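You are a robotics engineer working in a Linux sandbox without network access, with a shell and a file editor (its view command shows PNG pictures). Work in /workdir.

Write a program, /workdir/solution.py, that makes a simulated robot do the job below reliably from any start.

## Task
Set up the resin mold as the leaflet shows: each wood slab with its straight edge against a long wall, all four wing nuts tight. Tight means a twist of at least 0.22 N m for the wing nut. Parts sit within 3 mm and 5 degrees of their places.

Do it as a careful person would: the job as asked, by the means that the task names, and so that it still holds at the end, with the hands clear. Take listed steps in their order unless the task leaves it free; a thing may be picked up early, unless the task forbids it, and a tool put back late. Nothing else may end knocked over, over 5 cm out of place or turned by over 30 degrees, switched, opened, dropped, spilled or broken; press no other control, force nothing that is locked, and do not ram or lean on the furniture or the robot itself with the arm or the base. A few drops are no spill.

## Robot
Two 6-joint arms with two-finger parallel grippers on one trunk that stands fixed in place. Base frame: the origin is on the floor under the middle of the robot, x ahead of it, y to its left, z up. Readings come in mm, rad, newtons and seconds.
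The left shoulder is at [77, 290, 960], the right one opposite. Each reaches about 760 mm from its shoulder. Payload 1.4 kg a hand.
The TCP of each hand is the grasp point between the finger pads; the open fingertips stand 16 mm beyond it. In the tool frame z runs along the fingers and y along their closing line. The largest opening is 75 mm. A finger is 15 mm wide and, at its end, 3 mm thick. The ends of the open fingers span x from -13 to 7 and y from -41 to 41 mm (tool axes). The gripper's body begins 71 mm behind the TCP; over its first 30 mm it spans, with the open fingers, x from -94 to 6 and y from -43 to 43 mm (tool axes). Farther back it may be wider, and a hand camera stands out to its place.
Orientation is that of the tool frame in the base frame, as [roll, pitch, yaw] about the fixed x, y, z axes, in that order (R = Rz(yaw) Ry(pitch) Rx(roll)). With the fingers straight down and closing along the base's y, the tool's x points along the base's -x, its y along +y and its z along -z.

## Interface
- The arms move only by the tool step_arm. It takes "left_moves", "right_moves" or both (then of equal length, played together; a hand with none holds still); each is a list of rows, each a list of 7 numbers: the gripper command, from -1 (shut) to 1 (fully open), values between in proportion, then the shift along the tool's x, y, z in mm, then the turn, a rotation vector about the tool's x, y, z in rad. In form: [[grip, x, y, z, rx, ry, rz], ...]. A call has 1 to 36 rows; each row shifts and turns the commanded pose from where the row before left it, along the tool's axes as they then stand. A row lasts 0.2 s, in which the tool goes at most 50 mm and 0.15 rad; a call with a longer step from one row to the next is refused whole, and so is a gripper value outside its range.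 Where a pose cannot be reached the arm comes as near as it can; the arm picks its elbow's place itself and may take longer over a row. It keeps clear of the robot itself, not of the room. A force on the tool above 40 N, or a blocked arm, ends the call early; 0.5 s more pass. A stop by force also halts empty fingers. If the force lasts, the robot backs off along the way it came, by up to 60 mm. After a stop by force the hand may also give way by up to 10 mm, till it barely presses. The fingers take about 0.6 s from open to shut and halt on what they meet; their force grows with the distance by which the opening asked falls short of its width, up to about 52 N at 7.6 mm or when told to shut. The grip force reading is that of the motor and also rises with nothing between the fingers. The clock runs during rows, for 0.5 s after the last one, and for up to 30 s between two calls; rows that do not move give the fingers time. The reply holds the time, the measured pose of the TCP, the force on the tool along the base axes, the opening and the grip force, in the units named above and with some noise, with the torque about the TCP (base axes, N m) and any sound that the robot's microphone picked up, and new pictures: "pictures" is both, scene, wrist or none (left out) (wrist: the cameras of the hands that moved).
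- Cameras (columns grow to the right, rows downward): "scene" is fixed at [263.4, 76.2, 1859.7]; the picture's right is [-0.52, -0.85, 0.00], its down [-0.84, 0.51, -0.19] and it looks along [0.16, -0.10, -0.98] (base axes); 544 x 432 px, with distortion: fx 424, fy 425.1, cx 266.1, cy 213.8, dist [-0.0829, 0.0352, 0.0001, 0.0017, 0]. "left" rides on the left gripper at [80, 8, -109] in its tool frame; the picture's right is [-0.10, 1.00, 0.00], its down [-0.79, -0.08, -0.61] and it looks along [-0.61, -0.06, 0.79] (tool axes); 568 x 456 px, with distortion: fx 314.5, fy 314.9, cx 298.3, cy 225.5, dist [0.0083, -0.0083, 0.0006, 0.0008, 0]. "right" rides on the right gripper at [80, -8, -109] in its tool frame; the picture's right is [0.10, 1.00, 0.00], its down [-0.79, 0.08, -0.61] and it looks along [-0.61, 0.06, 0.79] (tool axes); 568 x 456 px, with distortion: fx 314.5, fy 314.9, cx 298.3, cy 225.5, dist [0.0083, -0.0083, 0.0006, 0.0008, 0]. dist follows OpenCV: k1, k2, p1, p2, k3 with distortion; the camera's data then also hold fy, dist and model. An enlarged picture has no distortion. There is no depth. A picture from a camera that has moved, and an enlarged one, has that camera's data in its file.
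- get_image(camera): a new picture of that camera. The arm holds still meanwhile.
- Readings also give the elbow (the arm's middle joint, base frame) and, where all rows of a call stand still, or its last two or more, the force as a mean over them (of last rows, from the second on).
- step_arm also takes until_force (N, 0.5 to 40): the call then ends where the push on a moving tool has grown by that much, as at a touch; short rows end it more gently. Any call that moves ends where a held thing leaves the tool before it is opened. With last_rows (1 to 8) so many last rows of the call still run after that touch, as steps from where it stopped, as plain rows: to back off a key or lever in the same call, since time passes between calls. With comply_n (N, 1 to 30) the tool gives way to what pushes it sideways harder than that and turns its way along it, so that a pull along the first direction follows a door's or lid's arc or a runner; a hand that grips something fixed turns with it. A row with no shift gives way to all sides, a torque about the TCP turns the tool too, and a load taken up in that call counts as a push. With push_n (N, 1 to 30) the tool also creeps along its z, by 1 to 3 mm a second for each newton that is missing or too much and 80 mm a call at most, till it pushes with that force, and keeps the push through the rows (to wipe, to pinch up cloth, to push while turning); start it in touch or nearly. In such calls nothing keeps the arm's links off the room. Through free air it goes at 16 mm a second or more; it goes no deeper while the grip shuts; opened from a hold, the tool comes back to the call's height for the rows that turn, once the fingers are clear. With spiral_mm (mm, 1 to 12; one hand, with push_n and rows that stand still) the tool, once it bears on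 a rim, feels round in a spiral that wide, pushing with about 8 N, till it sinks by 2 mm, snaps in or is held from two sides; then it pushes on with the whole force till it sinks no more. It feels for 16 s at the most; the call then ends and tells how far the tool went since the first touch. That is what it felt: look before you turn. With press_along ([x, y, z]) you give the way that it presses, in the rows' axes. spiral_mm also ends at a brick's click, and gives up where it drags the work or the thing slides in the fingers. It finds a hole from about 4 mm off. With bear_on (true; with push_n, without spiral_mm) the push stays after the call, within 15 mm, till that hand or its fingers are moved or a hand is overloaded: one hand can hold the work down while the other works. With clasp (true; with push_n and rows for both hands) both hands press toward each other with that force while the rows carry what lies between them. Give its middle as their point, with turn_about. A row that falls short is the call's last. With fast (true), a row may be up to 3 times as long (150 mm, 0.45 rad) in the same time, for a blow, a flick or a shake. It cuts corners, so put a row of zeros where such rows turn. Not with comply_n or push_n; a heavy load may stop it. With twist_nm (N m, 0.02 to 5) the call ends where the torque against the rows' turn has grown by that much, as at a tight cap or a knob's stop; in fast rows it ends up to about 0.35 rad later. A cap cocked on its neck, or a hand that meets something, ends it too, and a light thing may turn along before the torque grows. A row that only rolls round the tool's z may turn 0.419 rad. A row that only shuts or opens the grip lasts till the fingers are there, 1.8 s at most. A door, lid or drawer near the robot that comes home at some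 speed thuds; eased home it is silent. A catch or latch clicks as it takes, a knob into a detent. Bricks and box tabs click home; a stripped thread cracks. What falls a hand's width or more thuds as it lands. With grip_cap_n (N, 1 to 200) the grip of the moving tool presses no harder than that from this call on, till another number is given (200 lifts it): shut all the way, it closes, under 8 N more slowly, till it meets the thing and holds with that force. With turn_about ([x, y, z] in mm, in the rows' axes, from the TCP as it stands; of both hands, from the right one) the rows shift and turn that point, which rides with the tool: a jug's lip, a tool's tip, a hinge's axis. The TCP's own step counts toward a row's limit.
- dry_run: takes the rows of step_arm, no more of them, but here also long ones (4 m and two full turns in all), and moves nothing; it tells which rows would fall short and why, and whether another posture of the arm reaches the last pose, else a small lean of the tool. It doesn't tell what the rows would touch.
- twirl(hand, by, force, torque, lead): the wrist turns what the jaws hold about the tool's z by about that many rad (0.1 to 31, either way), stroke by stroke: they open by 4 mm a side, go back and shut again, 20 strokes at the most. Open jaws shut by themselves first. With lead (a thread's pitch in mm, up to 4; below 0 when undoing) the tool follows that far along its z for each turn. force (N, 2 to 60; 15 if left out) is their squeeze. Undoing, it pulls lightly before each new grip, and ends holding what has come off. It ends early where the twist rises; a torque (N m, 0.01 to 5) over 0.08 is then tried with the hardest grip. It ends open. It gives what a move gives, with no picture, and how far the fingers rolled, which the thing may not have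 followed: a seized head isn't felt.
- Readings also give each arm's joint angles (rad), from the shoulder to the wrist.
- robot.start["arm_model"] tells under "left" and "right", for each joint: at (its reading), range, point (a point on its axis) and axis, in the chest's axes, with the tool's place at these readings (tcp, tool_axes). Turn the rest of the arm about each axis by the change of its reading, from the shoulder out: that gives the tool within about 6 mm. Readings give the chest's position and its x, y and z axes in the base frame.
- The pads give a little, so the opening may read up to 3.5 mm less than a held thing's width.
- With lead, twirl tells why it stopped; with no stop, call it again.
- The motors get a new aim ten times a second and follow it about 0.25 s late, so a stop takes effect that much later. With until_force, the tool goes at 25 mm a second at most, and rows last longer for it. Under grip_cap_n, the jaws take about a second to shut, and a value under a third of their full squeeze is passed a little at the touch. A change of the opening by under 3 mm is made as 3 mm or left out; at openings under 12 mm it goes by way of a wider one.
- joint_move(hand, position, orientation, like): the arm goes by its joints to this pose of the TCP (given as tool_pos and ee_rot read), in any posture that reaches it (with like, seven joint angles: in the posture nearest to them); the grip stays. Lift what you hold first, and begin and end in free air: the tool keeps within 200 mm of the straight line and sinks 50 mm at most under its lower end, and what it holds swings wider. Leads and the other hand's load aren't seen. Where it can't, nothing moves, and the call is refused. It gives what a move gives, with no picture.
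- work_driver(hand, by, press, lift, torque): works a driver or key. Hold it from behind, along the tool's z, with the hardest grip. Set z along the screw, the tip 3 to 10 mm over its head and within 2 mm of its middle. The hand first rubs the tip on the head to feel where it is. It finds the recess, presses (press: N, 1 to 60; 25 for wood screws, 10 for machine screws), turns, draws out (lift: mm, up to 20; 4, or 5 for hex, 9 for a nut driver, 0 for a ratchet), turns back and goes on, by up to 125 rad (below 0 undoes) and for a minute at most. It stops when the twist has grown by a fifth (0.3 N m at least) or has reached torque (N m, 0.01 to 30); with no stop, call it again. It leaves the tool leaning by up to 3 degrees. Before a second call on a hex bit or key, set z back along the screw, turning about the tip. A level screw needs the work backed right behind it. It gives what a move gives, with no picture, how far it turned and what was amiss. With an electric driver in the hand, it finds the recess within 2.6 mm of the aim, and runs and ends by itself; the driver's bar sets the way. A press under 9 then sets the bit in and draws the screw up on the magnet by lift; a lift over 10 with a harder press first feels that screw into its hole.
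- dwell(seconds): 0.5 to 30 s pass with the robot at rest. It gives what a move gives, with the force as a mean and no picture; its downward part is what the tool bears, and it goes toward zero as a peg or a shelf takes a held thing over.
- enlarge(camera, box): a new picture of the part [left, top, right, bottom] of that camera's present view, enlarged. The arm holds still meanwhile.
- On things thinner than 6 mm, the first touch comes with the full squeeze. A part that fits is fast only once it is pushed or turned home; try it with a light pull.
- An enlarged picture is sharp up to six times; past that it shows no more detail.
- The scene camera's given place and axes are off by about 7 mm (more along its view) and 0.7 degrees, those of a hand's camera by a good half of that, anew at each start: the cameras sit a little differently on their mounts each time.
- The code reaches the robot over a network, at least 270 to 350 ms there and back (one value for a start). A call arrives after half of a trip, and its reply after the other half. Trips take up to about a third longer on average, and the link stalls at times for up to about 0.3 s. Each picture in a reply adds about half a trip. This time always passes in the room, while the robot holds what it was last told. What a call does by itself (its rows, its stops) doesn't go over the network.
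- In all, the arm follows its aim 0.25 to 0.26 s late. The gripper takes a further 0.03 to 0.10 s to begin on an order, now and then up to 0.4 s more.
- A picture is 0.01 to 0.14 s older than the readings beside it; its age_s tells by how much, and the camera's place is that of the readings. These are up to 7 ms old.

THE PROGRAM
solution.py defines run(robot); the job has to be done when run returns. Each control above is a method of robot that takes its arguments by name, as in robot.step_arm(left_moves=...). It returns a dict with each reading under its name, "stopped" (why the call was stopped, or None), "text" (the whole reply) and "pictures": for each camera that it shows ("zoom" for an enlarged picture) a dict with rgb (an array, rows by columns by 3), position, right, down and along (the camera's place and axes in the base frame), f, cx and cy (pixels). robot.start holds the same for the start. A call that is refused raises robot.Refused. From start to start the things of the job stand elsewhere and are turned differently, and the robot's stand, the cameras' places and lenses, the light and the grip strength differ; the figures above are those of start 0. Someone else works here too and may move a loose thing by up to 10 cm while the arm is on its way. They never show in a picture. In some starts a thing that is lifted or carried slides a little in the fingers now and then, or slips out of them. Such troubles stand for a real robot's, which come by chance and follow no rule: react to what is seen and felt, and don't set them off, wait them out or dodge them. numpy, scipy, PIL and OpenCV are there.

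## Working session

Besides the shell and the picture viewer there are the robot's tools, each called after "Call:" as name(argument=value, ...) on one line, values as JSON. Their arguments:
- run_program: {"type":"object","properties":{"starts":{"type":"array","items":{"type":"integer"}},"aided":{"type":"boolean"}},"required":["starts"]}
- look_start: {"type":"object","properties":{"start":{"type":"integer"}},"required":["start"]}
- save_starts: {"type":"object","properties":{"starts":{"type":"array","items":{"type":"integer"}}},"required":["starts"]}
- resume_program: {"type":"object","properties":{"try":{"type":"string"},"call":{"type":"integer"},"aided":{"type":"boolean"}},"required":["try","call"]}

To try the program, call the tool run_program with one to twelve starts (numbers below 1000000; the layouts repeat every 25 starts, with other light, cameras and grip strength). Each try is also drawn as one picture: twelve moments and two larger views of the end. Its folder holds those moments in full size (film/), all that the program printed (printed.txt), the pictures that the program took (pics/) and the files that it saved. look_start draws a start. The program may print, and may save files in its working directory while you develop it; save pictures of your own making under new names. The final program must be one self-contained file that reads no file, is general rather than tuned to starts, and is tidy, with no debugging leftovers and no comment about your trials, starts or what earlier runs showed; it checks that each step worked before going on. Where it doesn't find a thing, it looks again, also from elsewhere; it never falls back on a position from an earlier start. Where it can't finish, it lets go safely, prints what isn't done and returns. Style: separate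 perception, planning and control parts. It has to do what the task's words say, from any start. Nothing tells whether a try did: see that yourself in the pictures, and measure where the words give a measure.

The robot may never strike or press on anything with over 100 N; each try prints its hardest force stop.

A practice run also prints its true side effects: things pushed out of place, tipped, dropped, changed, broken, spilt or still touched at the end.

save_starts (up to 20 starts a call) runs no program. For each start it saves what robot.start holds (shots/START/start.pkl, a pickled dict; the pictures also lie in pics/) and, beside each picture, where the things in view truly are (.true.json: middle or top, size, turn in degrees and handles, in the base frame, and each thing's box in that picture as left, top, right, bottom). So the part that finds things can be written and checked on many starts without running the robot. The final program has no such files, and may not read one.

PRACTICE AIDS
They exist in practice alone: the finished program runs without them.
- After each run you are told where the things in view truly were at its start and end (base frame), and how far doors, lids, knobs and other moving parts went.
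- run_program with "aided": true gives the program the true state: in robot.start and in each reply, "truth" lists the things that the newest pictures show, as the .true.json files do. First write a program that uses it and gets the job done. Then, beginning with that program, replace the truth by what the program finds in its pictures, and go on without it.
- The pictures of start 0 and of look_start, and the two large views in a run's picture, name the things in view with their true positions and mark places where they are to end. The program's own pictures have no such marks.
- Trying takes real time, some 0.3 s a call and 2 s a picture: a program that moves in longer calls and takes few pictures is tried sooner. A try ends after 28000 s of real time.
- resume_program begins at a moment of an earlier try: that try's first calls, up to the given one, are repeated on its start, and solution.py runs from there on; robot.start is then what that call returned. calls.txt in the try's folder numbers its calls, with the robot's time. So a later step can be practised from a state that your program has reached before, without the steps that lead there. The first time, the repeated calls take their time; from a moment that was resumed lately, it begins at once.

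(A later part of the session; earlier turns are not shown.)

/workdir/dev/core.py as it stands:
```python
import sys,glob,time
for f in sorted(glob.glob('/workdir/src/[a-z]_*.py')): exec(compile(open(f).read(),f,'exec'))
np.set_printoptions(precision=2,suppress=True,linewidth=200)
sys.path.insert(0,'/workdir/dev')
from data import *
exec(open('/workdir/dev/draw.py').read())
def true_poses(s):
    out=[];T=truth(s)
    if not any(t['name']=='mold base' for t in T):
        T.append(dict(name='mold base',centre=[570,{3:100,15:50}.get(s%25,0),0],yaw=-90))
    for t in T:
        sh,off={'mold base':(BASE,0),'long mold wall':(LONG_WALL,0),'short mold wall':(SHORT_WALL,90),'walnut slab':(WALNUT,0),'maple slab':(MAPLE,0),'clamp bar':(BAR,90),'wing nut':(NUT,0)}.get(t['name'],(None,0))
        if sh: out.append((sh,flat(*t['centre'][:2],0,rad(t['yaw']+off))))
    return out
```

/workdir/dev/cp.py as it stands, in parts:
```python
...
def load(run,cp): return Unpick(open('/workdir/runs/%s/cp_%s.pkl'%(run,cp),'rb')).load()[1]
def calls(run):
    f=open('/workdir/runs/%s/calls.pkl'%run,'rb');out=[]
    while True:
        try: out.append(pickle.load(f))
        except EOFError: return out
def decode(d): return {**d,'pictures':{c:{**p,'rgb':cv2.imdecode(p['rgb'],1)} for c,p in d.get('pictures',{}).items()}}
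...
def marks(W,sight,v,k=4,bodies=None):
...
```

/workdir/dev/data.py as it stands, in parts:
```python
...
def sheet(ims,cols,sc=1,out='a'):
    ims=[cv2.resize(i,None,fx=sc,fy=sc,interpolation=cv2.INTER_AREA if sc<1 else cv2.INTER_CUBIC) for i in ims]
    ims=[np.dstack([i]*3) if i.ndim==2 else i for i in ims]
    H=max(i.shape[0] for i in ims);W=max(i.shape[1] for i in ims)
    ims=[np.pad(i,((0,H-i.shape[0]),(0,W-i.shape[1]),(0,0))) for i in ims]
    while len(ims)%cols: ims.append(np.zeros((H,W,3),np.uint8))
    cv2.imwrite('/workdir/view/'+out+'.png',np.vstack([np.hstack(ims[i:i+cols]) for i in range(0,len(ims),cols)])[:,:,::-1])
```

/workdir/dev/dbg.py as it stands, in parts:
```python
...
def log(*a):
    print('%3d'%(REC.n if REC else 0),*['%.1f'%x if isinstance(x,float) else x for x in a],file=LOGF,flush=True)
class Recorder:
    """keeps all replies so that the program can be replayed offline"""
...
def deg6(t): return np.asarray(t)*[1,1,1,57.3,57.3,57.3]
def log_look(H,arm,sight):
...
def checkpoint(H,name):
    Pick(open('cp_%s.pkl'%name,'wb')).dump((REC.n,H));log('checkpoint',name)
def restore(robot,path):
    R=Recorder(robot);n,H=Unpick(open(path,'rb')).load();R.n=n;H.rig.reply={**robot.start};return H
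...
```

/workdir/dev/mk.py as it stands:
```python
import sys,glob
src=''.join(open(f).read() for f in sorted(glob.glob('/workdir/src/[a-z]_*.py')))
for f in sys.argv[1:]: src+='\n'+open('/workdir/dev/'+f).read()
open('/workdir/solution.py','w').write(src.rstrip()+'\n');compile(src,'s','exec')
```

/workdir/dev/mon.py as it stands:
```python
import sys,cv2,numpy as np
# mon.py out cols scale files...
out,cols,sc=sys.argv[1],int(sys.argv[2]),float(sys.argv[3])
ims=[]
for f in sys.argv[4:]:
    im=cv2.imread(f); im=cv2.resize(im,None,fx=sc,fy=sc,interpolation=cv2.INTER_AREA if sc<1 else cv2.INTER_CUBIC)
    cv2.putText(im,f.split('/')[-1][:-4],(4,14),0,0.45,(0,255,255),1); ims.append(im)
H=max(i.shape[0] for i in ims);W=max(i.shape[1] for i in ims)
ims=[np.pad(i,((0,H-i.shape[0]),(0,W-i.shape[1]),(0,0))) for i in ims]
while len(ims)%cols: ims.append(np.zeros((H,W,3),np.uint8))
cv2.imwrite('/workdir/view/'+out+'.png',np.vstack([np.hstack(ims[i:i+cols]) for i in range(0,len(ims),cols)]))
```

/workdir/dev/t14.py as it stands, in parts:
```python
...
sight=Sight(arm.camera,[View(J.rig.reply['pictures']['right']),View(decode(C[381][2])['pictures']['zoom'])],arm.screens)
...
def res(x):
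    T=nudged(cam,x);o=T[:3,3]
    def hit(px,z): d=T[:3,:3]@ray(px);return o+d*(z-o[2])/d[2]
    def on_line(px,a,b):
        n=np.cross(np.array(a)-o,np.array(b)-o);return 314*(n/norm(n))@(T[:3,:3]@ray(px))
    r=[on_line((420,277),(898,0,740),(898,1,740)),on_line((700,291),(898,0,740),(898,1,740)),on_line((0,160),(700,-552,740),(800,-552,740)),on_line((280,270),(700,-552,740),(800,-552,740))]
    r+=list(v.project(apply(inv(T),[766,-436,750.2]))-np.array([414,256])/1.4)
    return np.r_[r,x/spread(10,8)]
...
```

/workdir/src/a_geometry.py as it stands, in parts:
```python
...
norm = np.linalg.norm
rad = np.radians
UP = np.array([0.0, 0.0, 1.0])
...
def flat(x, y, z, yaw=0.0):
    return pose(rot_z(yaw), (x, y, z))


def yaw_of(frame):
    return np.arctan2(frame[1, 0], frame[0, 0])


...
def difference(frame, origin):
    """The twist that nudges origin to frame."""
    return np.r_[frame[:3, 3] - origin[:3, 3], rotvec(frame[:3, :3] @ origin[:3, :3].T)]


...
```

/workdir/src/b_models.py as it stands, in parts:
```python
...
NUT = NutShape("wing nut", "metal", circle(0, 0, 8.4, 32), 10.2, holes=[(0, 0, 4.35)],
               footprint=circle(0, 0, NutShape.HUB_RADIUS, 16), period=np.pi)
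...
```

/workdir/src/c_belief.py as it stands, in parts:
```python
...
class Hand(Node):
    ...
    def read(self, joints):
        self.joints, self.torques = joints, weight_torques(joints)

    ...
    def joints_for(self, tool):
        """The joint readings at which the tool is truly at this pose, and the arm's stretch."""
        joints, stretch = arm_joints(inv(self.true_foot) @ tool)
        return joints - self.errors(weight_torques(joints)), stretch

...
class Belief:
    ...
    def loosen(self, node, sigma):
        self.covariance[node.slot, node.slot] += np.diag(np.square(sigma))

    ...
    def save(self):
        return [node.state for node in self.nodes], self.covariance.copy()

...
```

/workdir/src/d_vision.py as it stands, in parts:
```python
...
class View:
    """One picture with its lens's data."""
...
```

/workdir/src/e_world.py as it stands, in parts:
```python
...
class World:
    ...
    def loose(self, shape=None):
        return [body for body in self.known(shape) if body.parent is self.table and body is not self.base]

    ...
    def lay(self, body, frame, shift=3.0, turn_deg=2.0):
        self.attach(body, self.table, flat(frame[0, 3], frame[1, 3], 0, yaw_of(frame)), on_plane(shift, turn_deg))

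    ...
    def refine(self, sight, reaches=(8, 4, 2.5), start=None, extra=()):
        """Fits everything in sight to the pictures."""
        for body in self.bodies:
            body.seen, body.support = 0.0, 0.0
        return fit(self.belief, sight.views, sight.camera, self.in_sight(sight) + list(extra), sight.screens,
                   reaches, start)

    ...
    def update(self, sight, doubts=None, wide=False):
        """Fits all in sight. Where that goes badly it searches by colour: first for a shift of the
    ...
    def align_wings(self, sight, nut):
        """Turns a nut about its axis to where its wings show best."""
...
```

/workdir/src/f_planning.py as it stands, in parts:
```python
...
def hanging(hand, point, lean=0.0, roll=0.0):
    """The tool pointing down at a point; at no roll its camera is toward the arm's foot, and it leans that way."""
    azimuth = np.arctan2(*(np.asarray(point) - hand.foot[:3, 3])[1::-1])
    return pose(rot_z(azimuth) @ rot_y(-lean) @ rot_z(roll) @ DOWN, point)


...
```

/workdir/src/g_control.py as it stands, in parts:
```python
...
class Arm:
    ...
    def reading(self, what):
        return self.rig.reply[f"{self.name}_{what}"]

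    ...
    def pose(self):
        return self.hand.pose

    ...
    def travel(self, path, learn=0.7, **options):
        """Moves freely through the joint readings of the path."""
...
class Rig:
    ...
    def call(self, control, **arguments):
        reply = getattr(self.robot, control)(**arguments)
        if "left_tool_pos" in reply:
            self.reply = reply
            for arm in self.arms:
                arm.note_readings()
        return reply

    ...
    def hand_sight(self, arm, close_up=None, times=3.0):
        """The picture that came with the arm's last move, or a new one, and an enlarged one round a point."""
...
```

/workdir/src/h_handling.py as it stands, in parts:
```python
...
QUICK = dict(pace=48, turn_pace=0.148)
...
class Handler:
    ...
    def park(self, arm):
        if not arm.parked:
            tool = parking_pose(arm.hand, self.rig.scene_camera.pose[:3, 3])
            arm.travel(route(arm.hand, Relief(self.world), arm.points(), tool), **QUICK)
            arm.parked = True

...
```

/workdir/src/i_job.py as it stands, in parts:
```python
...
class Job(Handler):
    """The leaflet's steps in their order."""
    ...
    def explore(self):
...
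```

View /workdir/view/a.png

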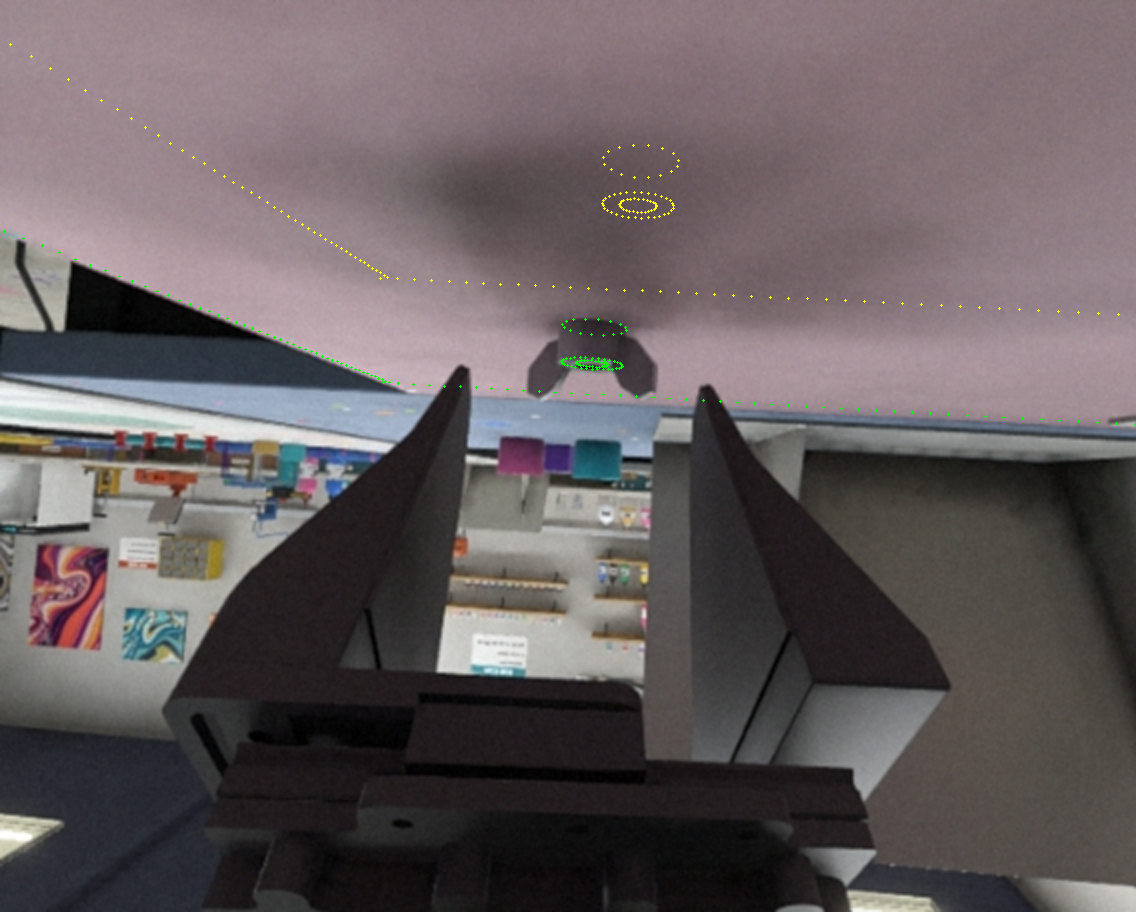

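```bash
cd /workdir && cat >> dev/t14.py <<'E'
H=arm.hand;s0=H.state.copy();b0=W.belief.save()
W.lay(nut,flat(766,-436,0,yaw_of(nut.pose)),1,10);b0=W.belief.save()
for js in ([0,3,4,5],[0,2,4,5],[0,1,4,5],[0,1,2,3,4,5]):
    W.belief.restore(b0)
    def res2(x):
        global cam
        H.state=s0.copy();H.state[6+np.array(js)]+=x;cam=arm.camera.pose
        return np.r_[res(np.zeros(6))[:6],x/.05]
    x=least_squares(res2,np.zeros(len(js))).x;print(js,np.degrees(x),res2(x)[:6],cam[:3,3])
W.belief.loosen(H,np.r_[np.zeros(18),np.ones(6)*.02]);W.align_wings(sight,nut);W.refine(sight,(8,4,2.5));W.refine(sight,(4,2.5))
print(nut.support,np.degrees((H.state-s0).reshape(4,6)[1]+(H.state-s0).reshape(4,6)[3]),arm.camera.pose[:3,3],nut.pose[:3,3],res(difference(arm.camera.pose,cam))[:6])
sheet([marks(W,sight,v,2,[nut]) for v in sight.views],2,.7)
E
python dev/t14.py | tail -5; python - <<'E'
import json
for t in json.load(open('/workdir/shots/8/pics/000_scene.true.json'))['things']: print(t['name'],t['centre'],t.get('yaw'),t.get('size'))
E
```

```text
[0, 3, 4, 5] [  2.991   9.361 -10.224  -9.681] [-7.914  2.228  2.141 -2.343 -0.324 -5.035] [ 594.655 -386.212  801.656]
[0, 2, 4, 5] [ 1.258  4.575 -3.075 -1.287] [ 0.193 -1.263 -0.749 -0.661  0.578 -1.97 ] [ 602.343 -415.681  782.553]
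[0, 1, 4, 5] [ 0.739  3.014 -0.34   1.64 ] [ 3.307 -2.401 -1.731  0.735  0.618 -0.977] [ 608.239 -425.718  776.052]
[0, 1, 2, 3, 4, 5] [ 1.197  1.047  2.68   0.624 -2.737 -0.878] [ 0.624 -1.498 -0.937 -0.513  0.619 -1.92 ] [ 603.829 -417.149  781.535]
0.7338471722674605 [ 1.274  0.913  2.771  0.827 -2.806 -0.823] [ 603.368 -416.49   782.317] [ 766.082 -436.023  740.924] [ 0.459 -1.894 -0.125 -0.811 -0.748 -2.385]
long mold wall [492.0, 198.0, 753.0] -1.0 [264.0, 22.0, 26.0]
short mold wall [434.0, -3.0, 753.0] 179.0 [12.0, 149.0, 26.0]
walnut slab [542.0, -198.0, 749.0] 1.0 [217.0, 48.0, 18.0]
clamp bar [549.0, 318.0, 749.0] -91.0 [24.0, 190.0, 18.0]
long mold wall [564.0, 262.0, 753.0] -5.0 [264.0, 22.0, 26.0]
short mold wall [394.0, -123.0, 753.0] -2.0 [12.0, 149.0, 26.0]
maple slab [575.0, -292.0, 749.0] 8.0 [217.0, 47.0, 18.0]
clamp bar [544.0, 446.0, 749.0] 18.0 [24.0, 190.0, 18.0]
wing nut [530.0, -460.0, 750.0] 112.0 [38.0, 18.0, 20.0]
wing nut [633.0, -379.0, 750.0] 16.0 [38.0, 18.0, 20.0]
wing nut [600.0, -444.0, 750.0] 93.0 [38.0, 18.0, 20.0]
wing nut [766.0, -436.0, 750.0] -67.0 [38.0, 18.0, 20.0]
```

```bash
cd /workdir && cat > dev/x9.py <<'E'
def run(robot):
    J=Job(Recorder(robot));J.explore();W=J.world;arm=J.arms[0];H=arm.hand
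    checkpoint(J,'x');s0=H.state.copy()
    az=rad(-47);way=np.array([np.cos(az),np.sin(az),0])
    def at(lean,stretch,z):
        for r in np.arange(780,300,-1.):
            T=hanging(H,H.foot[:3,3]*[1,1,0]+way*r+UP*z,rad(lean))
            if H.joints_for(T)[1]<stretch: return T
    seq=[(15,s,900) for s in (400,440,470,490,500,507,512,500,470,440)]+[(l,440,900) for l in (25,35,45,52,58)]+[(58,s,890) for s in (470,490,500,507,512)]+[(58,512,860),(50,512,860),(40,512,870),(30,512,880),(30,470,900)]
    for lean,s,z in seq:
        T=at(lean,s,z);arm.travel([H.joints_for(T)[0]],look=True,pace=25)
        W.belief.loosen(H,np.r_[np.zeros(6),np.ones(6)*.012,np.zeros(12)])
        sight=J.rig.hand_sight(arm);W.update(sight,wide=True);log_look(J,arm,sight)
        now=arm.camera.pose;st=H.state;H.state=s0;d=difference(now,arm.camera.pose);H.state=st
        log(lean,s,np.array(arm.reading('joint angles'))*57.3,'err',np.degrees((st-s0).reshape(4,6)[[1,3]].sum(0)),'cam',deg6(d))
E
python dev/mk.py dbg.py x9.py
```

```text
(no output)
```

Call:
run_program(starts=[8,3])

```text
start 8: the program ran to its end; ended at 144 s after 44 calls; force stops 0; side effects: none; picture: runs/020_start8/film.png
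truly, at the start (base frame, mm): long mold wall middle [492.0, 198.0, 753.0], turned -1.0 degrees; short mold wall middle [434.0, -3.0, 753.0], turned 179.0 degrees; walnut slab middle [542.0, -198.0, 749.0], turned 1.0 degrees; clamp bar middle [549.0, 318.0, 749.0], turned -91.0 degrees; long mold wall middle [564.0, 262.0, 753.0], turned -5.0 degrees; short mold wall middle [394.0, -123.0, 753.0], turned -2.0 degrees; maple slab middle [575.0, -292.0, 749.0], turned 8.0 degrees; clamp bar middle [544.0, 446.0, 749.0], turned 18.0 degrees; wing nut middle [530.0, -460.0, 750.0], turned 112.0 degrees; wing nut middle [633.0, -379.0, 750.0], turned 16.0 degrees; wing nut middle [600.0, -444.0, 750.0], turned 93.0 degrees; wing nut middle [766.0, -436.0, 750.0], turned -67.0 degrees
truly, at the end (base frame, mm): long mold wall middle [492.0, 198.0, 753.0], turned -1.0 degrees; short mold wall middle [434.0, -3.0, 753.0], turned 179.0 degrees; walnut slab middle [542.0, -198.0, 749.0], turned 1.0 degrees; clamp bar middle [549.0, 318.0, 749.0], turned -91.0 degrees; long mold wall middle [564.0, 262.0, 753.0], turned -5.0 degrees; short mold wall middle [394.0, -123.0, 753.0], turned -2.0 degrees; maple slab middle [575.0, -292.0, 749.0], turned 8.0 degrees; clamp bar middle [544.0, 446.0, 749.0], turned 18.0 degrees; wing nut middle [530.0, -460.0, 750.0], turned 112.0 degrees; wing nut middle [633.0, -379.0, 750.0], turned 16.0 degrees; wing nut middle [600.0, -444.0, 750.0], turned 93.0 degrees; wing nut middle [766.0, -436.0, 750.0], turned -67.0 degrees; mold base middle [570.0, 0.0, 772.0], turned -90.0 degrees; mold leaflet middle [804.0, 0.0, 873.0], turned -91.0 degrees

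start 3: the program ran to its end; ended at 140 s after 44 calls; force stops 0; side effects: none; picture: runs/020_start3/film.png
truly, at the start (base frame, mm): long mold wall middle [510.0, 288.0, 753.0], turned -3.0 degrees; short mold wall middle [390.0, 180.0, 753.0], turned 156.0 degrees; walnut slab middle [572.0, -106.0, 749.0], turned 1.0 degrees; clamp bar middle [495.0, 410.0, 749.0], turned -78.0 degrees; long mold wall middle [592.0, 339.0, 753.0], turned -178.0 degrees; short mold wall middle [393.0, -35.0, 753.0], turned 24.0 degrees; maple slab middle [478.0, -180.0, 749.0], turned 3.0 degrees; clamp bar middle [623.0, 556.0, 749.0], turned -70.0 degrees; wing nut middle [378.0, -272.0, 750.0], turned -79.0 degrees; wing nut middle [485.0, -332.0, 750.0], turned 52.0 degrees; wing nut middle [615.0, -331.0, 750.0], turned 86.0 degrees; wing nut middle [699.0, -241.0, 750.0], turned -97.0 degrees
truly, at the end (base frame, mm): long mold wall middle [510.0, 288.0, 753.0], turned -3.0 degrees; short mold wall middle [390.0, 180.0, 753.0], turned 156.0 degrees; walnut slab middle [572.0, -106.0, 749.0], turned 1.0 degrees; clamp bar middle [495.0, 410.0, 749.0], turned -78.0 degrees; long mold wall middle [592.0, 339.0, 753.0], turned -178.0 degrees; short mold wall middle [393.0, -35.0, 753.0], turned 24.0 degrees; maple slab middle [478.0, -180.0, 749.0], turned 3.0 degrees; clamp bar middle [623.0, 556.0, 749.0], turned -70.0 degrees; wing nut middle [378.0, -272.0, 750.0], turned -79.0 degrees; wing nut middle [485.0, -332.0, 750.0], turned 52.0 degrees; wing nut middle [615.0, -331.0, 750.0], turned 86.0 degrees; wing nut middle [699.0, -241.0, 750.0], turned -97.0 degrees; mold base middle [570.0, 100.0, 772.0], turned -90.0 degrees; mold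 leaflet middle [822.0, 83.0, 873.0], turned -90.0 degrees
```

```bash
cd /workdir && for s in 8 3; do sed -n '/checkpoint x/,$p' runs/020_start$s/log.txt | awk '/look/{l=$4" "$5;next}{print $0,l}' | cut -c1-170 | sed 's/  */ /g'; done
```

```text
 19 checkpoint x 
 20 15 400 [46.9 24.5 0. 92.4 46.9 88.7 4.4] err [ 0. -0.2 0.2 -0.1 -0.2 -0.1] cam [-0.2 0.6 0. -0.1 0.1 -0.1] 815 0.96
 21 15 440 [46.8 34.2 0. 76.9 52.4 89.4 3.8] err [-0.1 -0.1 0.1 -0. -0.2 -0. ] cam [-1. -0.4 0.1 -0.1 0.1 -0.2] 877 0.97
 22 15 470 [46.9 42.8 0. 62.1 58.4 89.4 3.8] err [-0.1 -0.1 0. -0. -0.2 -0.1] cam [-0.5 -0.4 0.2 -0.1 0.1 -0.2] 870 0.96
 23 15 490 [46.7 49.1 0. 51.5 62.4 89.1 4. ] err [-0.3 -0. 0. 0. -0. 0.1] cam [-1.7 -1.5 -0.1 0. 0.1 -0.3] 836 0.94
 24 15 500 [46.7 54.2 0. 41.8 67.3 89.5 4.1] err [-0.3 -0.1 0.1 0. -0.2 -0. ] cam [-1.5 -1.3 0.1 -0.1 0.1 -0.4] 817 0.93
 25 15 507 [46.7 57.5 0. 35.7 70.2 89.3 4. ] err [-0.3 -0.2 0.3 -0.1 -0.1 -0. ] cam [-1.6 -1.1 0.3 -0.1 0.1 -0.3] 800 0.91
 26 15 512 [46.6 60.4 0. 30.4 72.5 89.2 3.7] err [-0.3 -0.2 0.4 -0.2 -0. 0. ] cam [-2. -1.3 0.1 -0. 0. -0.3] 776 0.91
 27 15 500 [46.6 53.8 0. 43.1 66.4 89.2 4.2] err [-0.3 0.2 -0.2 0.1 -0.1 -0. ] cam [-1.4 -1.6 -0.7 0. 0.1 -0.4] 824 0.93
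 28 15 470 [46.7 42.9 0. 62.1 58.2 89.1 4.1] err [-0.2 0.2 -0.2 0.2 -0.1 -0.1] cam [-0.8 -0.9 -0.5 0.1 0.2 -0.3] 875 0.97
 29 15 440 [46.8 34. 0. 76.9 52.3 89.5 3.9] err [-0. 0.2 -0.1 0.2 -0.2 -0. ] cam [-0.3 -0.2 -0.3 0.1 0.3 -0.1] 874 0.98
 30 25 440 [47. 34.8 0. 77.6 41.1 89.5 4.2] err [-0. -0. 0. 0.1 -0.1 -0. ] cam [-0.1 0.2 0.3 -0. 0. -0. ] 808 0.96
 31 35 440 [47. 36.9 0. 76.5 28.8 89.3 4.6] err [-0. 0. 0.1 0.1 -0.1 -0. ] cam [-0.6 0.2 -0.2 0.1 0.1 -0.1] 640 0.89
 32 45 440 [46.9 39.7 0. 77.2 16.1 89.6 4.6] err [-0.3 -0.1 0.1 -0.3 -0.1 0.1] cam [-1.3 -1.8 -0.2 -0.2 -0.1 -0.3] 598 0.92
 33 52 440 [46.8 42.5 0. 76.7 6.7 90. 4.2] err [-0.3 -0.1 0.2 -0.4 -0.2 0. ] cam [-1.6 -2.1 -0.4 -0.3 -0.1 -0.4] 490 0.96
 34 58 440 [46.7 44.7 0. 77. -1.9 89.6 4.5] err [-0.3 0. 0.1 -0.2 -0.2 -0. ] cam [-1.6 -2.1 -0.3 -0.2 -0.1 -0.5] 430 0.94
 35 58 470 [46.6 53.5 0. 63.6 2.3 89.6 4.8] err [-0.3 -0. 0.1 -0.3 -0.2 -0.1] cam [-1.7 -2.4 0.2 -0.2 -0.2 -0.5] 437 0.94
 36 58 490 [46.8 60.5 0. 50.2 9. 89.7 4.5] err [-0.1 -0.1 0.1 -0.3 -0.2 0.1] cam [-0.8 -1.5 0.3 -0.3 -0.1 -0.3] 405 0.91
 37 58 500 [46.9 64.3 0. 42.7 12.8 89.8 4.5] err [-0. -0.1 0.1 -0.2 -0.1 0. ] cam [-0.2 -0.7 0.5 -0.2 -0.1 -0.1] 404 0.93
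 38 58 507 [47. 68. 0. 35.4 16.4 89.6 4.5] err [-0.1 -0.1 0.1 -0. 0. 0.1] cam [-0.5 -0.3 0.4 -0.1 -0. -0. ] 399 0.91
 39 58 512 [47. 71.2 0. 28.9 19.4 89.7 4.6] err [-0.1 -0.2 0.1 0.1 -0.1 -0.1] cam [-0.5 -0. 0.9 0. -0. -0.1] 384 0.94
 40 58 512 [47.1 75.6 0. 27.2 17. 89.8 4.7] err [ 0.1 -0.4 1.1 -0.6 -0.3 -0.1] cam [-0.1 0.7 -0.3 -0.1 -0. -0.2] 558 0.94
 41 50 512 [47.2 72.2 0. 30.2 26.3 90. 4.6] err [-0. -0.3 1. -0.8 -0.2 0. ] cam [-0.4 -0.3 -1.3 -0.3 -0. -0.2] 629 0.96
 42 40 512 [46.8 68.1 0. 27.9 41.8 89.4 4. ] err [-0.3 -0.3 1.2 -0.7 -0. 0. ] cam [-2.8 -1.5 -1.9 0. 0.1 -0.3] 624 0.97
 43 30 512 [46.7 65.4 0. 27.6 54.7 89.2 4.3] err [-0.3 -0.5 1.5 -0.8 -0.1 0. ] cam [-2.5 -1.1 -1.3 -0. 0. -0.4] 623 0.94
 44 30 470 [46.5 45.4 0. 60.5 42.6 89.3 4.3] err [-0.3 0.4 -0.1 -0.1 -0.2 -0. ] cam [-1.5 -1.9 -1.7 -0.1 0.1 -0.5] 627 0.87
 19 checkpoint x 
 20 15 400 [46.1 24.7 0. 92.9 48.9 86.9 -3.5] err [-0. -0. -0. 0. -0.1 -0.1] cam [ 0. 0.1 0.3 -0. 0. -0.1] 580 0.96
 21 15 440 [45.9 34.8 0. 77.3 54.7 87.4 -2.4] err [-0.1 0. 0. -0.1 -0.2 -0.1] cam [-0.5 -0.8 -0.2 -0.2 0.1 -0.3] 648 0.94
 22 15 470 [45.7 43.3 0. 63. 60.4 87.4 -2.5] err [-0.2 0. -0.1 -0. -0.1 -0.1] cam [-0.5 -1. 0. -0.1 0. -0.3] 662 0.95
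 23 15 490 [45.8 49.9 0. 51.1 65.6 87.4 -2.8] err [-0.2 0.1 -0.2 0.1 -0.1 -0. ] cam [-0.6 -1.1 0.2 -0.1 0. -0.2] 611 0.95
 24 15 500 [45.9 54.8 0. 42.2 69.8 87.3 -3.1] err [-0.1 0.2 -0.3 0.1 0. -0. ] cam [-0. -0.8 -0.2 -0. -0. -0.1] 618 0.96
 25 15 507 [46. 57.7 0. 37. 71.7 87.4 -2.7] err [ 0. 0.1 -0.3 0.1 -0. -0.1] cam [ 0.5 -0.2 -0. -0. -0. -0.1] 578 0.97
 26 15 512 [46. 61.1 0. 30.3 75.2 87.1 -2.9] err [-0. 0.2 -0.3 0.2 0.1 -0. ] cam [ 0.1 -0.3 -0.1 0.1 -0. -0. ] 588 0.96
 27 15 500 [45.9 56.3 0. 39.8 70.5 87.3 -2.8] err [-0.1 0.4 -0.5 0.2 -0.1 -0.1] cam [ 0.1 -0.9 -0.9 0. 0.1 -0.2] 609 0.96
 28 15 470 [45.8 43.1 0. 63. 60.1 87.3 -2.9] err [-0.1 0.2 -0.2 0.1 -0.1 -0.1] cam [ 0.1 -0.7 -0.5 0. 0.1 -0.2] 651 0.95
 29 15 440 [45.8 34.8 0. 77.1 54.6 87.3 -2.9] err [-0. 0. -0. 0. -0.1 -0.1] cam [ 0.1 -0.2 -0.2 -0. 0.1 -0.1] 646 0.95
 30 25 440 [46.1 36. 0. 76.6 44. 87.8 -2.5] err [ 0. -0. -0. -0. -0.1 -0.1] cam [ 0.6 0.1 -0. -0.1 0. -0.1] 639 0.95
 31 35 440 [46. 38.2 0. 75.9 32.1 87.4 -2.6] err [-0.2 -0. 0. 0. 0.1 0. ] cam [-0.8 -0.7 -0.1 0.1 0. -0.1] 592 0.96
 32 45 440 [45.8 40.7 0. 77. 18.9 87.2 -2.9] err [-0.4 -0. -0.1 -0. 0.3 0.1] cam [-1.6 -2.3 0.3 0. -0.2 -0. ] 508 0.93
 33 52 440 [45.6 43.2 0. 77. 9.2 86.9 -2.9] err [-0.3 0. -0.1 0. 0.2 0. ] cam [-1.3 -1.6 -0.1 0.1 -0. -0.1] 318 0.90
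 34 58 440 [45.7 45.8 0. 76.6 0.2 87.2 -2.7] err [-0.1 0. -0.1 -0.1 0.1 -0.1] cam [-0.4 -1. -0.2 0. -0.1 -0.1] 271 0.88
 35 58 470 [45.9 54.9 0. 62.3 5.9 87.3 -2.7] err [ 0. 0. 0. -0.1 0. -0.1] cam [ 0.6 0.2 -0.4 0. -0.1 -0. ] 289 0.90
 36 58 490 [46. 60.9 0. 50.9 11.5 86.8 -2.7] err [ 0. 0. 0. -0.2 0. -0.1] cam [ 0.8 0. -0.6 -0. -0.1 0. ] 251 0.91
 37 58 500 [46.1 64.9 0. 43. 15.3 87.5 -2.5] err [ 0. -0. 0.1 -0.1 0. 0. ] cam [ 0.3 -0.1 -0.2 -0.1 -0. 0. ] 190 0.88
 38 58 507 [45.9 68.2 0. 36.9 17.9 87.4 -2.9] err [-0.1 -0.1 0.1 -0.1 0. -0. ] cam [-0.5 -0.7 0.1 -0. -0. -0.1] 191 0.88
 39 58 512 [45.9 71.8 0. 29.4 21.9 87.2 -2.7] err [-0.2 -0. 0.1 -0.1 0.1 -0.1] cam [-0.9 -1.1 -0.4 0. -0.1 -0.1] 193 0.89
 40 58 512 [45.8 76.3 0. 27.3 19.1 87.1 -2.7] err [-0.1 -0. 0.2 -0.2 -0.2 -0.2] cam [-0.7 -0.9 -0.8 0. -0. -0.4] 353 0.90
 41 50 512 [45.9 73.5 0. 28.7 29.7 87.5 -2.6] err [-0.1 0.3 -0.3 0.1 0.3 -0.1] cam [-0.4 -0.5 -1.6 0.3 -0.1 0.1] 371 0.91
 42 40 512 [45.9 69.2 0. 27.9 44.1 86.8 -2.6] err [-0.1 0.3 -0.4 0.2 0.3 -0. ] cam [-0.4 -0.9 -1.3 0.2 -0.1 0. ] 486 0.92
 43 30 512 [45.8 64.8 0. 30.7 56.1 87.3 -2.8] err [-0.2 0.3 -0.3 0.1 0.1 0. ] cam [-1.1 -1.6 -1.2 0.2 0. -0.1] 589 0.94
 44 30 470 [45.7 45.9 0. 60.8 44.3 87.2 -2.9] err [-0.2 0. 0.1 -0.2 0.1 0. ] cam [-0.9 -1.3 -0.9 0. -0. -0.1] 597 0.95
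```

```bash
cd /workdir && cat > dev/t15.py <<'E'
exec(open('/workdir/dev/cp.py').read())
C=calls('017_start8')
for i in (379,380,381,389,390,391,400,401):
    n,k,d=C[i];print(i,n,d.get('clock'),d.get('right_tool_pos'),d.get('right_joint angles'),d.get('right_wrist_force'),len(k.get('right_moves',[])),{c:(np.round(p['position'],1),np.round(p['along'],3),p.get('age_s')) for c,p in d['pictures'].items() if c!='scene'})
sheet([decode(C[i][2])['pictures']['right']['rgb'] for i in (380,390,400,410)]+[decode(C[i][2])['pictures']['zoom']['rgb'] for i in (381,391)],3,.8)
E
python dev/t15.py; ls runs/017_start8/film
```

```text
379 enlarge None None None None 0 {'zoom': (array([ 462.3, -293.8,  947.9]), array([ 0.5,  0.4, -0.8]), 0.019)}
380 step_arm 936.7 [759.3, -443.4, 821.0] [-0.218, 1.442, 0.0, 0.403, 0.286, 1.497, -0.019] [-3.0, 0.2, 0.0] 12 {'right': (array([ 624.3, -431.2,  812. ]), array([ 1. , -0.1,  0.1]), 0.05)}
381 enlarge None None None None 0 {'zoom': (array([ 625.1, -431.2,  814.3]), array([ 1. , -0.1,  0.1]), 0.044)}
389 enlarge None None None None 0 {'zoom': (array([ 102.3,  -96.8, 2227.2]), array([ 0.3,  0.1, -1. ]), 0.03)}
390 step_arm 961.6 [760.1, -435.1, 823.1] [-0.204, 1.401, 0.0, 0.483, 0.239, 1.506, -0.016] [-3.9, 0.7, 1.0] 15 {'right': (array([ 625.4, -423.4,  812.8]), array([ 1. , -0.1,  0.1]), 0.035)}
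391 enlarge None None None None 0 {'zoom': (array([ 623.8, -423.2,  812.5]), array([ 1. , -0.1,  0.1]), 0.03)}
400 step_arm 984.8 [759.0, -435.9, 821.1] [-0.206, 1.396, 0.0, 0.497, 0.234, 1.503, -0.017] [-4.0, 1.5, -0.5] 15 {'right': (array([ 623.9, -424.4,  811.7]), array([ 1. , -0.1,  0.1]), 0.041)}
401 enlarge None None None None 0 {'zoom': (array([ 623.1, -423.4,  812.8]), array([ 1. , -0.1,  0.1]), 0.035)}
00_0s.png
01_57s.png
02_101s.png
03_149s.png
04_212s.png
05_305s.png
06_473s.png
07_666s.png
08_874s.png
09_972s.png
10_1045s.png
11_1110s.png
```

View /workdir/view/a.png

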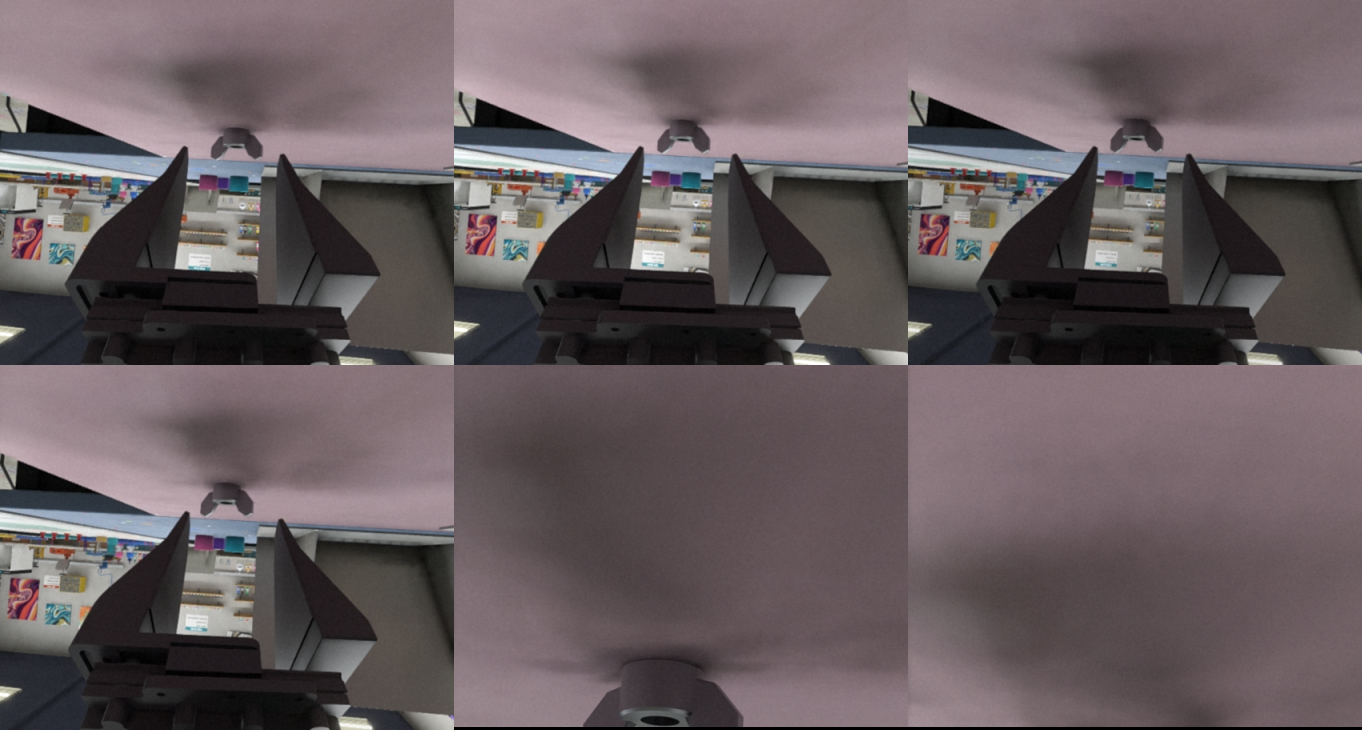

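```bash
cd /workdir && cat > dev/t15.py <<'E'
exec(open('/workdir/dev/cp.py').read())
C=calls('017_start8')
for i in (381,391,401,411): print(C[i][1])
v=View(decode(C[380][2])['pictures']['right']);z=View(decode(C[381][2])['pictures']['zoom'])
print(v.focal,v.centre,z.focal,z.centre)
big=cv2.resize(v.rgb[140:230,240:360].astype(np.uint8),None,fx=7,fy=7,interpolation=cv2.INTER_CUBIC)[::-1,::-1]
sheet([big,cv2.resize(z.rgb[340:,130:400].astype(np.uint8),None,fx=3,fy=3)[::-1,::-1]],2)
E
python dev/t15.py; grep -n "3[78][0-9]" runs/017_start8/calls.txt | sed -n '8,16p' | cut -c1-200
```

```text
{'camera': 'right', 'box': [213, 0, 402, 152]}
{'camera': 'right', 'box': [201, 0, 390, 152]}
{'camera': 'right', 'box': [202, 0, 391, 152]}
{'camera': 'right', 'box': [200, 0, 389, 152]}
[314.5 314.9] [297.8 225. ] [938.6 938.6] [256.4 671.5]
159:159 388.3 s step_arm
160:160 389.5 s step_arm
370:370 913.3 s step_arm
371:371 917.1 s step_arm
372:372 920.2 s step_arm
373:373 923.5 s step_arm
374:374 925.0 s step_arm
375:375 926.2 s step_arm
376:376 927.2 s step_arm
```

View /workdir/view/a.png

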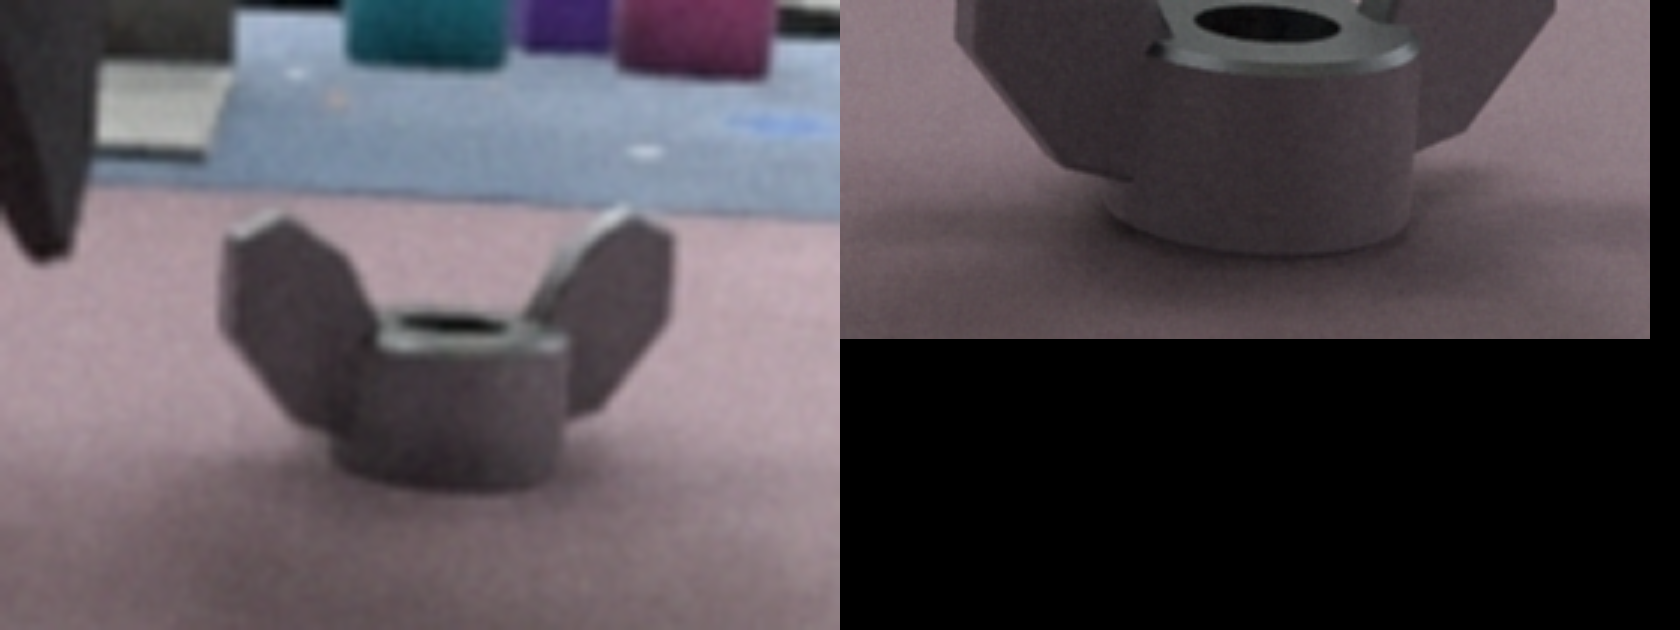

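```bash
cd /workdir && cat > dev/x9.py <<'E'
def run(robot):
    J=Job(Recorder(robot));J.explore();W=J.world;arm=J.arms[1];H=arm.hand
    checkpoint(J,'x');s0=H.state.copy();nut=max(W.loose(NUT),key=lambda n:n.pose[0,3]);log(nut.pose[:3,3],H.state.reshape(4,6)*1000)
    way=(nut.pose[:3,3]-H.foot[:3,3])*[1,1,0];way/=norm(way)
    def at(lean,stretch,z):
        for r in np.arange(780,300,-1.):
            T=hanging(H,H.foot[:3,3]*[1,1,0]+way*r+UP*z,rad(lean))
            if H.joints_for(T)[1]<stretch: return T
    def show(tag):
        sight=J.rig.hand_sight(arm);log_look(J,arm,sight)
        log(tag,arm.pose[:3,3],np.array(arm.reading('joint angles'))*57.3,np.array(arm.reading('wrist_force')))
    for lean,s,z in [(40,480,880),(58,480,860),(58,500,850),(58,510,840),(58,510,820),(58,510,805)]:
        T=at(lean,s,z);arm.travel([H.joints_for(T)[0]],look=True,pace=15);show((lean,s,z))
    J.park(arm)
    arm.travel([H.joints_for(T)[0]],look=True,**QUICK);show('quick')
    for i in range(3): J.rig.call('dwell',seconds=.5);show('later')
E
python dev/mk.py dbg.py x9.py
```

```text
(no output)
```

Call:
run_program(starts=[8])

```text
start 8: the program ran to its end; ended at 116 s after 33 calls; force stops 0; side effects: none; picture: runs/021_start8/film.png
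truly, at the start (base frame, mm): long mold wall middle [492.0, 198.0, 753.0], turned -1.0 degrees; short mold wall middle [434.0, -3.0, 753.0], turned 179.0 degrees; walnut slab middle [542.0, -198.0, 749.0], turned 1.0 degrees; clamp bar middle [549.0, 318.0, 749.0], turned -91.0 degrees; long mold wall middle [564.0, 262.0, 753.0], turned -5.0 degrees; short mold wall middle [394.0, -123.0, 753.0], turned -2.0 degrees; maple slab middle [575.0, -292.0, 749.0], turned 8.0 degrees; clamp bar middle [544.0, 446.0, 749.0], turned 18.0 degrees; wing nut middle [530.0, -460.0, 750.0], turned 112.0 degrees; wing nut middle [633.0, -379.0, 750.0], turned 16.0 degrees; wing nut middle [600.0, -444.0, 750.0], turned 93.0 degrees; wing nut middle [766.0, -436.0, 750.0], turned -67.0 degrees
truly, at the end (base frame, mm): long mold wall middle [492.0, 198.0, 753.0], turned -1.0 degrees; short mold wall middle [434.0, -3.0, 753.0], turned 179.0 degrees; walnut slab middle [542.0, -198.0, 749.0], turned 1.0 degrees; clamp bar middle [549.0, 318.0, 749.0], turned -91.0 degrees; long mold wall middle [564.0, 262.0, 753.0], turned -5.0 degrees; short mold wall middle [394.0, -123.0, 753.0], turned -2.0 degrees; maple slab middle [575.0, -292.0, 749.0], turned 8.0 degrees; clamp bar middle [544.0, 446.0, 749.0], turned 18.0 degrees; wing nut middle [530.0, -460.0, 750.0], turned 112.0 degrees; wing nut middle [633.0, -379.0, 750.0], turned 16.0 degrees; wing nut middle [600.0, -444.0, 750.0], turned 93.0 degrees; wing nut middle [766.0, -436.0, 750.0], turned -67.0 degrees; carton leaflet middle [1061.0, -200.0, 873.0], turned 90.0 degrees; mold leaflet middle [804.0, 0.0, 873.0], turned -91.0 degrees
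```

```bash
cd /workdir && sed -n '/checkpoint x/,$p' runs/021_start8/log.txt | grep -v look | sed 's/  */ /g'; python dev/mon.py a 5 0.3 $(ls runs/021_start8/ov/* | tail -10)
```

```text
 19 checkpoint x
 19 [ 761. -441.7 739.3] [[5891.9 -111.6 176.8 1.8 -15.1 -0. ]
 [ -6.7 16.5 -6.1 47. -5.1 30.3]
 [ 0. 0.6 1.6 12.1 5. 0. ]
 [ -3.9 -0.4 -0. 0.1 -0.8 0.2]]
 20 (40, 480, 880) [ 655.8 -414.8 877.1] [-10.8 52.8 0. 56.8 27.2 89.3 2.2] [-3.3 0.6 -0.4]
 21 (58, 480, 860) [ 726.2 -435.2 858.8] [-11.2 60.3 0. 58.1 -0.2 89.8 1.2] [ 0.7 -0.1 0.4]
 22 (58, 500, 850) [ 749.7 -439.1 851.3] [-11.1 68.7 0. 43.5 5.3 89.9 1.3] [-4.4 1. 0.3]
 23 (58, 510, 840) [ 757.8 -441.3 837.1] [-11.2 75. 0. 33.6 9.7 89.7 1.7] [-4.9 0.6 0.5]
 24 (58, 510, 820) [ 762. -441.9 824.1] [-11.2 77.9 0. 31.2 8.7 89.3 1.4] [-2.4 0.8 0.2]
 25 (58, 510, 805) [ 761.3 -440.5 803.5] [-11. 79.7 0. 31.8 6.7 89.9 1.4] [-0.6 0.5 1. ]
 27 quick [ 767. -437.5 810.5] [-10.9 79.5 0. 31.9 5.1 89.2 2.1] [-3.3 1.9 0.5]
 29 later [ 762.2 -435.9 799.4] [-10.9 79.9 0. 32.5 5.7 89.2 2.1] [-3.6 0.3 -0.4]
 31 later [ 762.3 -435.9 799.7] [-10.9 79.9 0. 32.5 5.7 89.2 2.1] [-2.5 0.3 0.6]
 33 later [ 762.4 -435.8 799.9] [-10.8 79.9 0. 32.5 5.7 89.2 2.1] [-2.9 0.5 1.1]
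```

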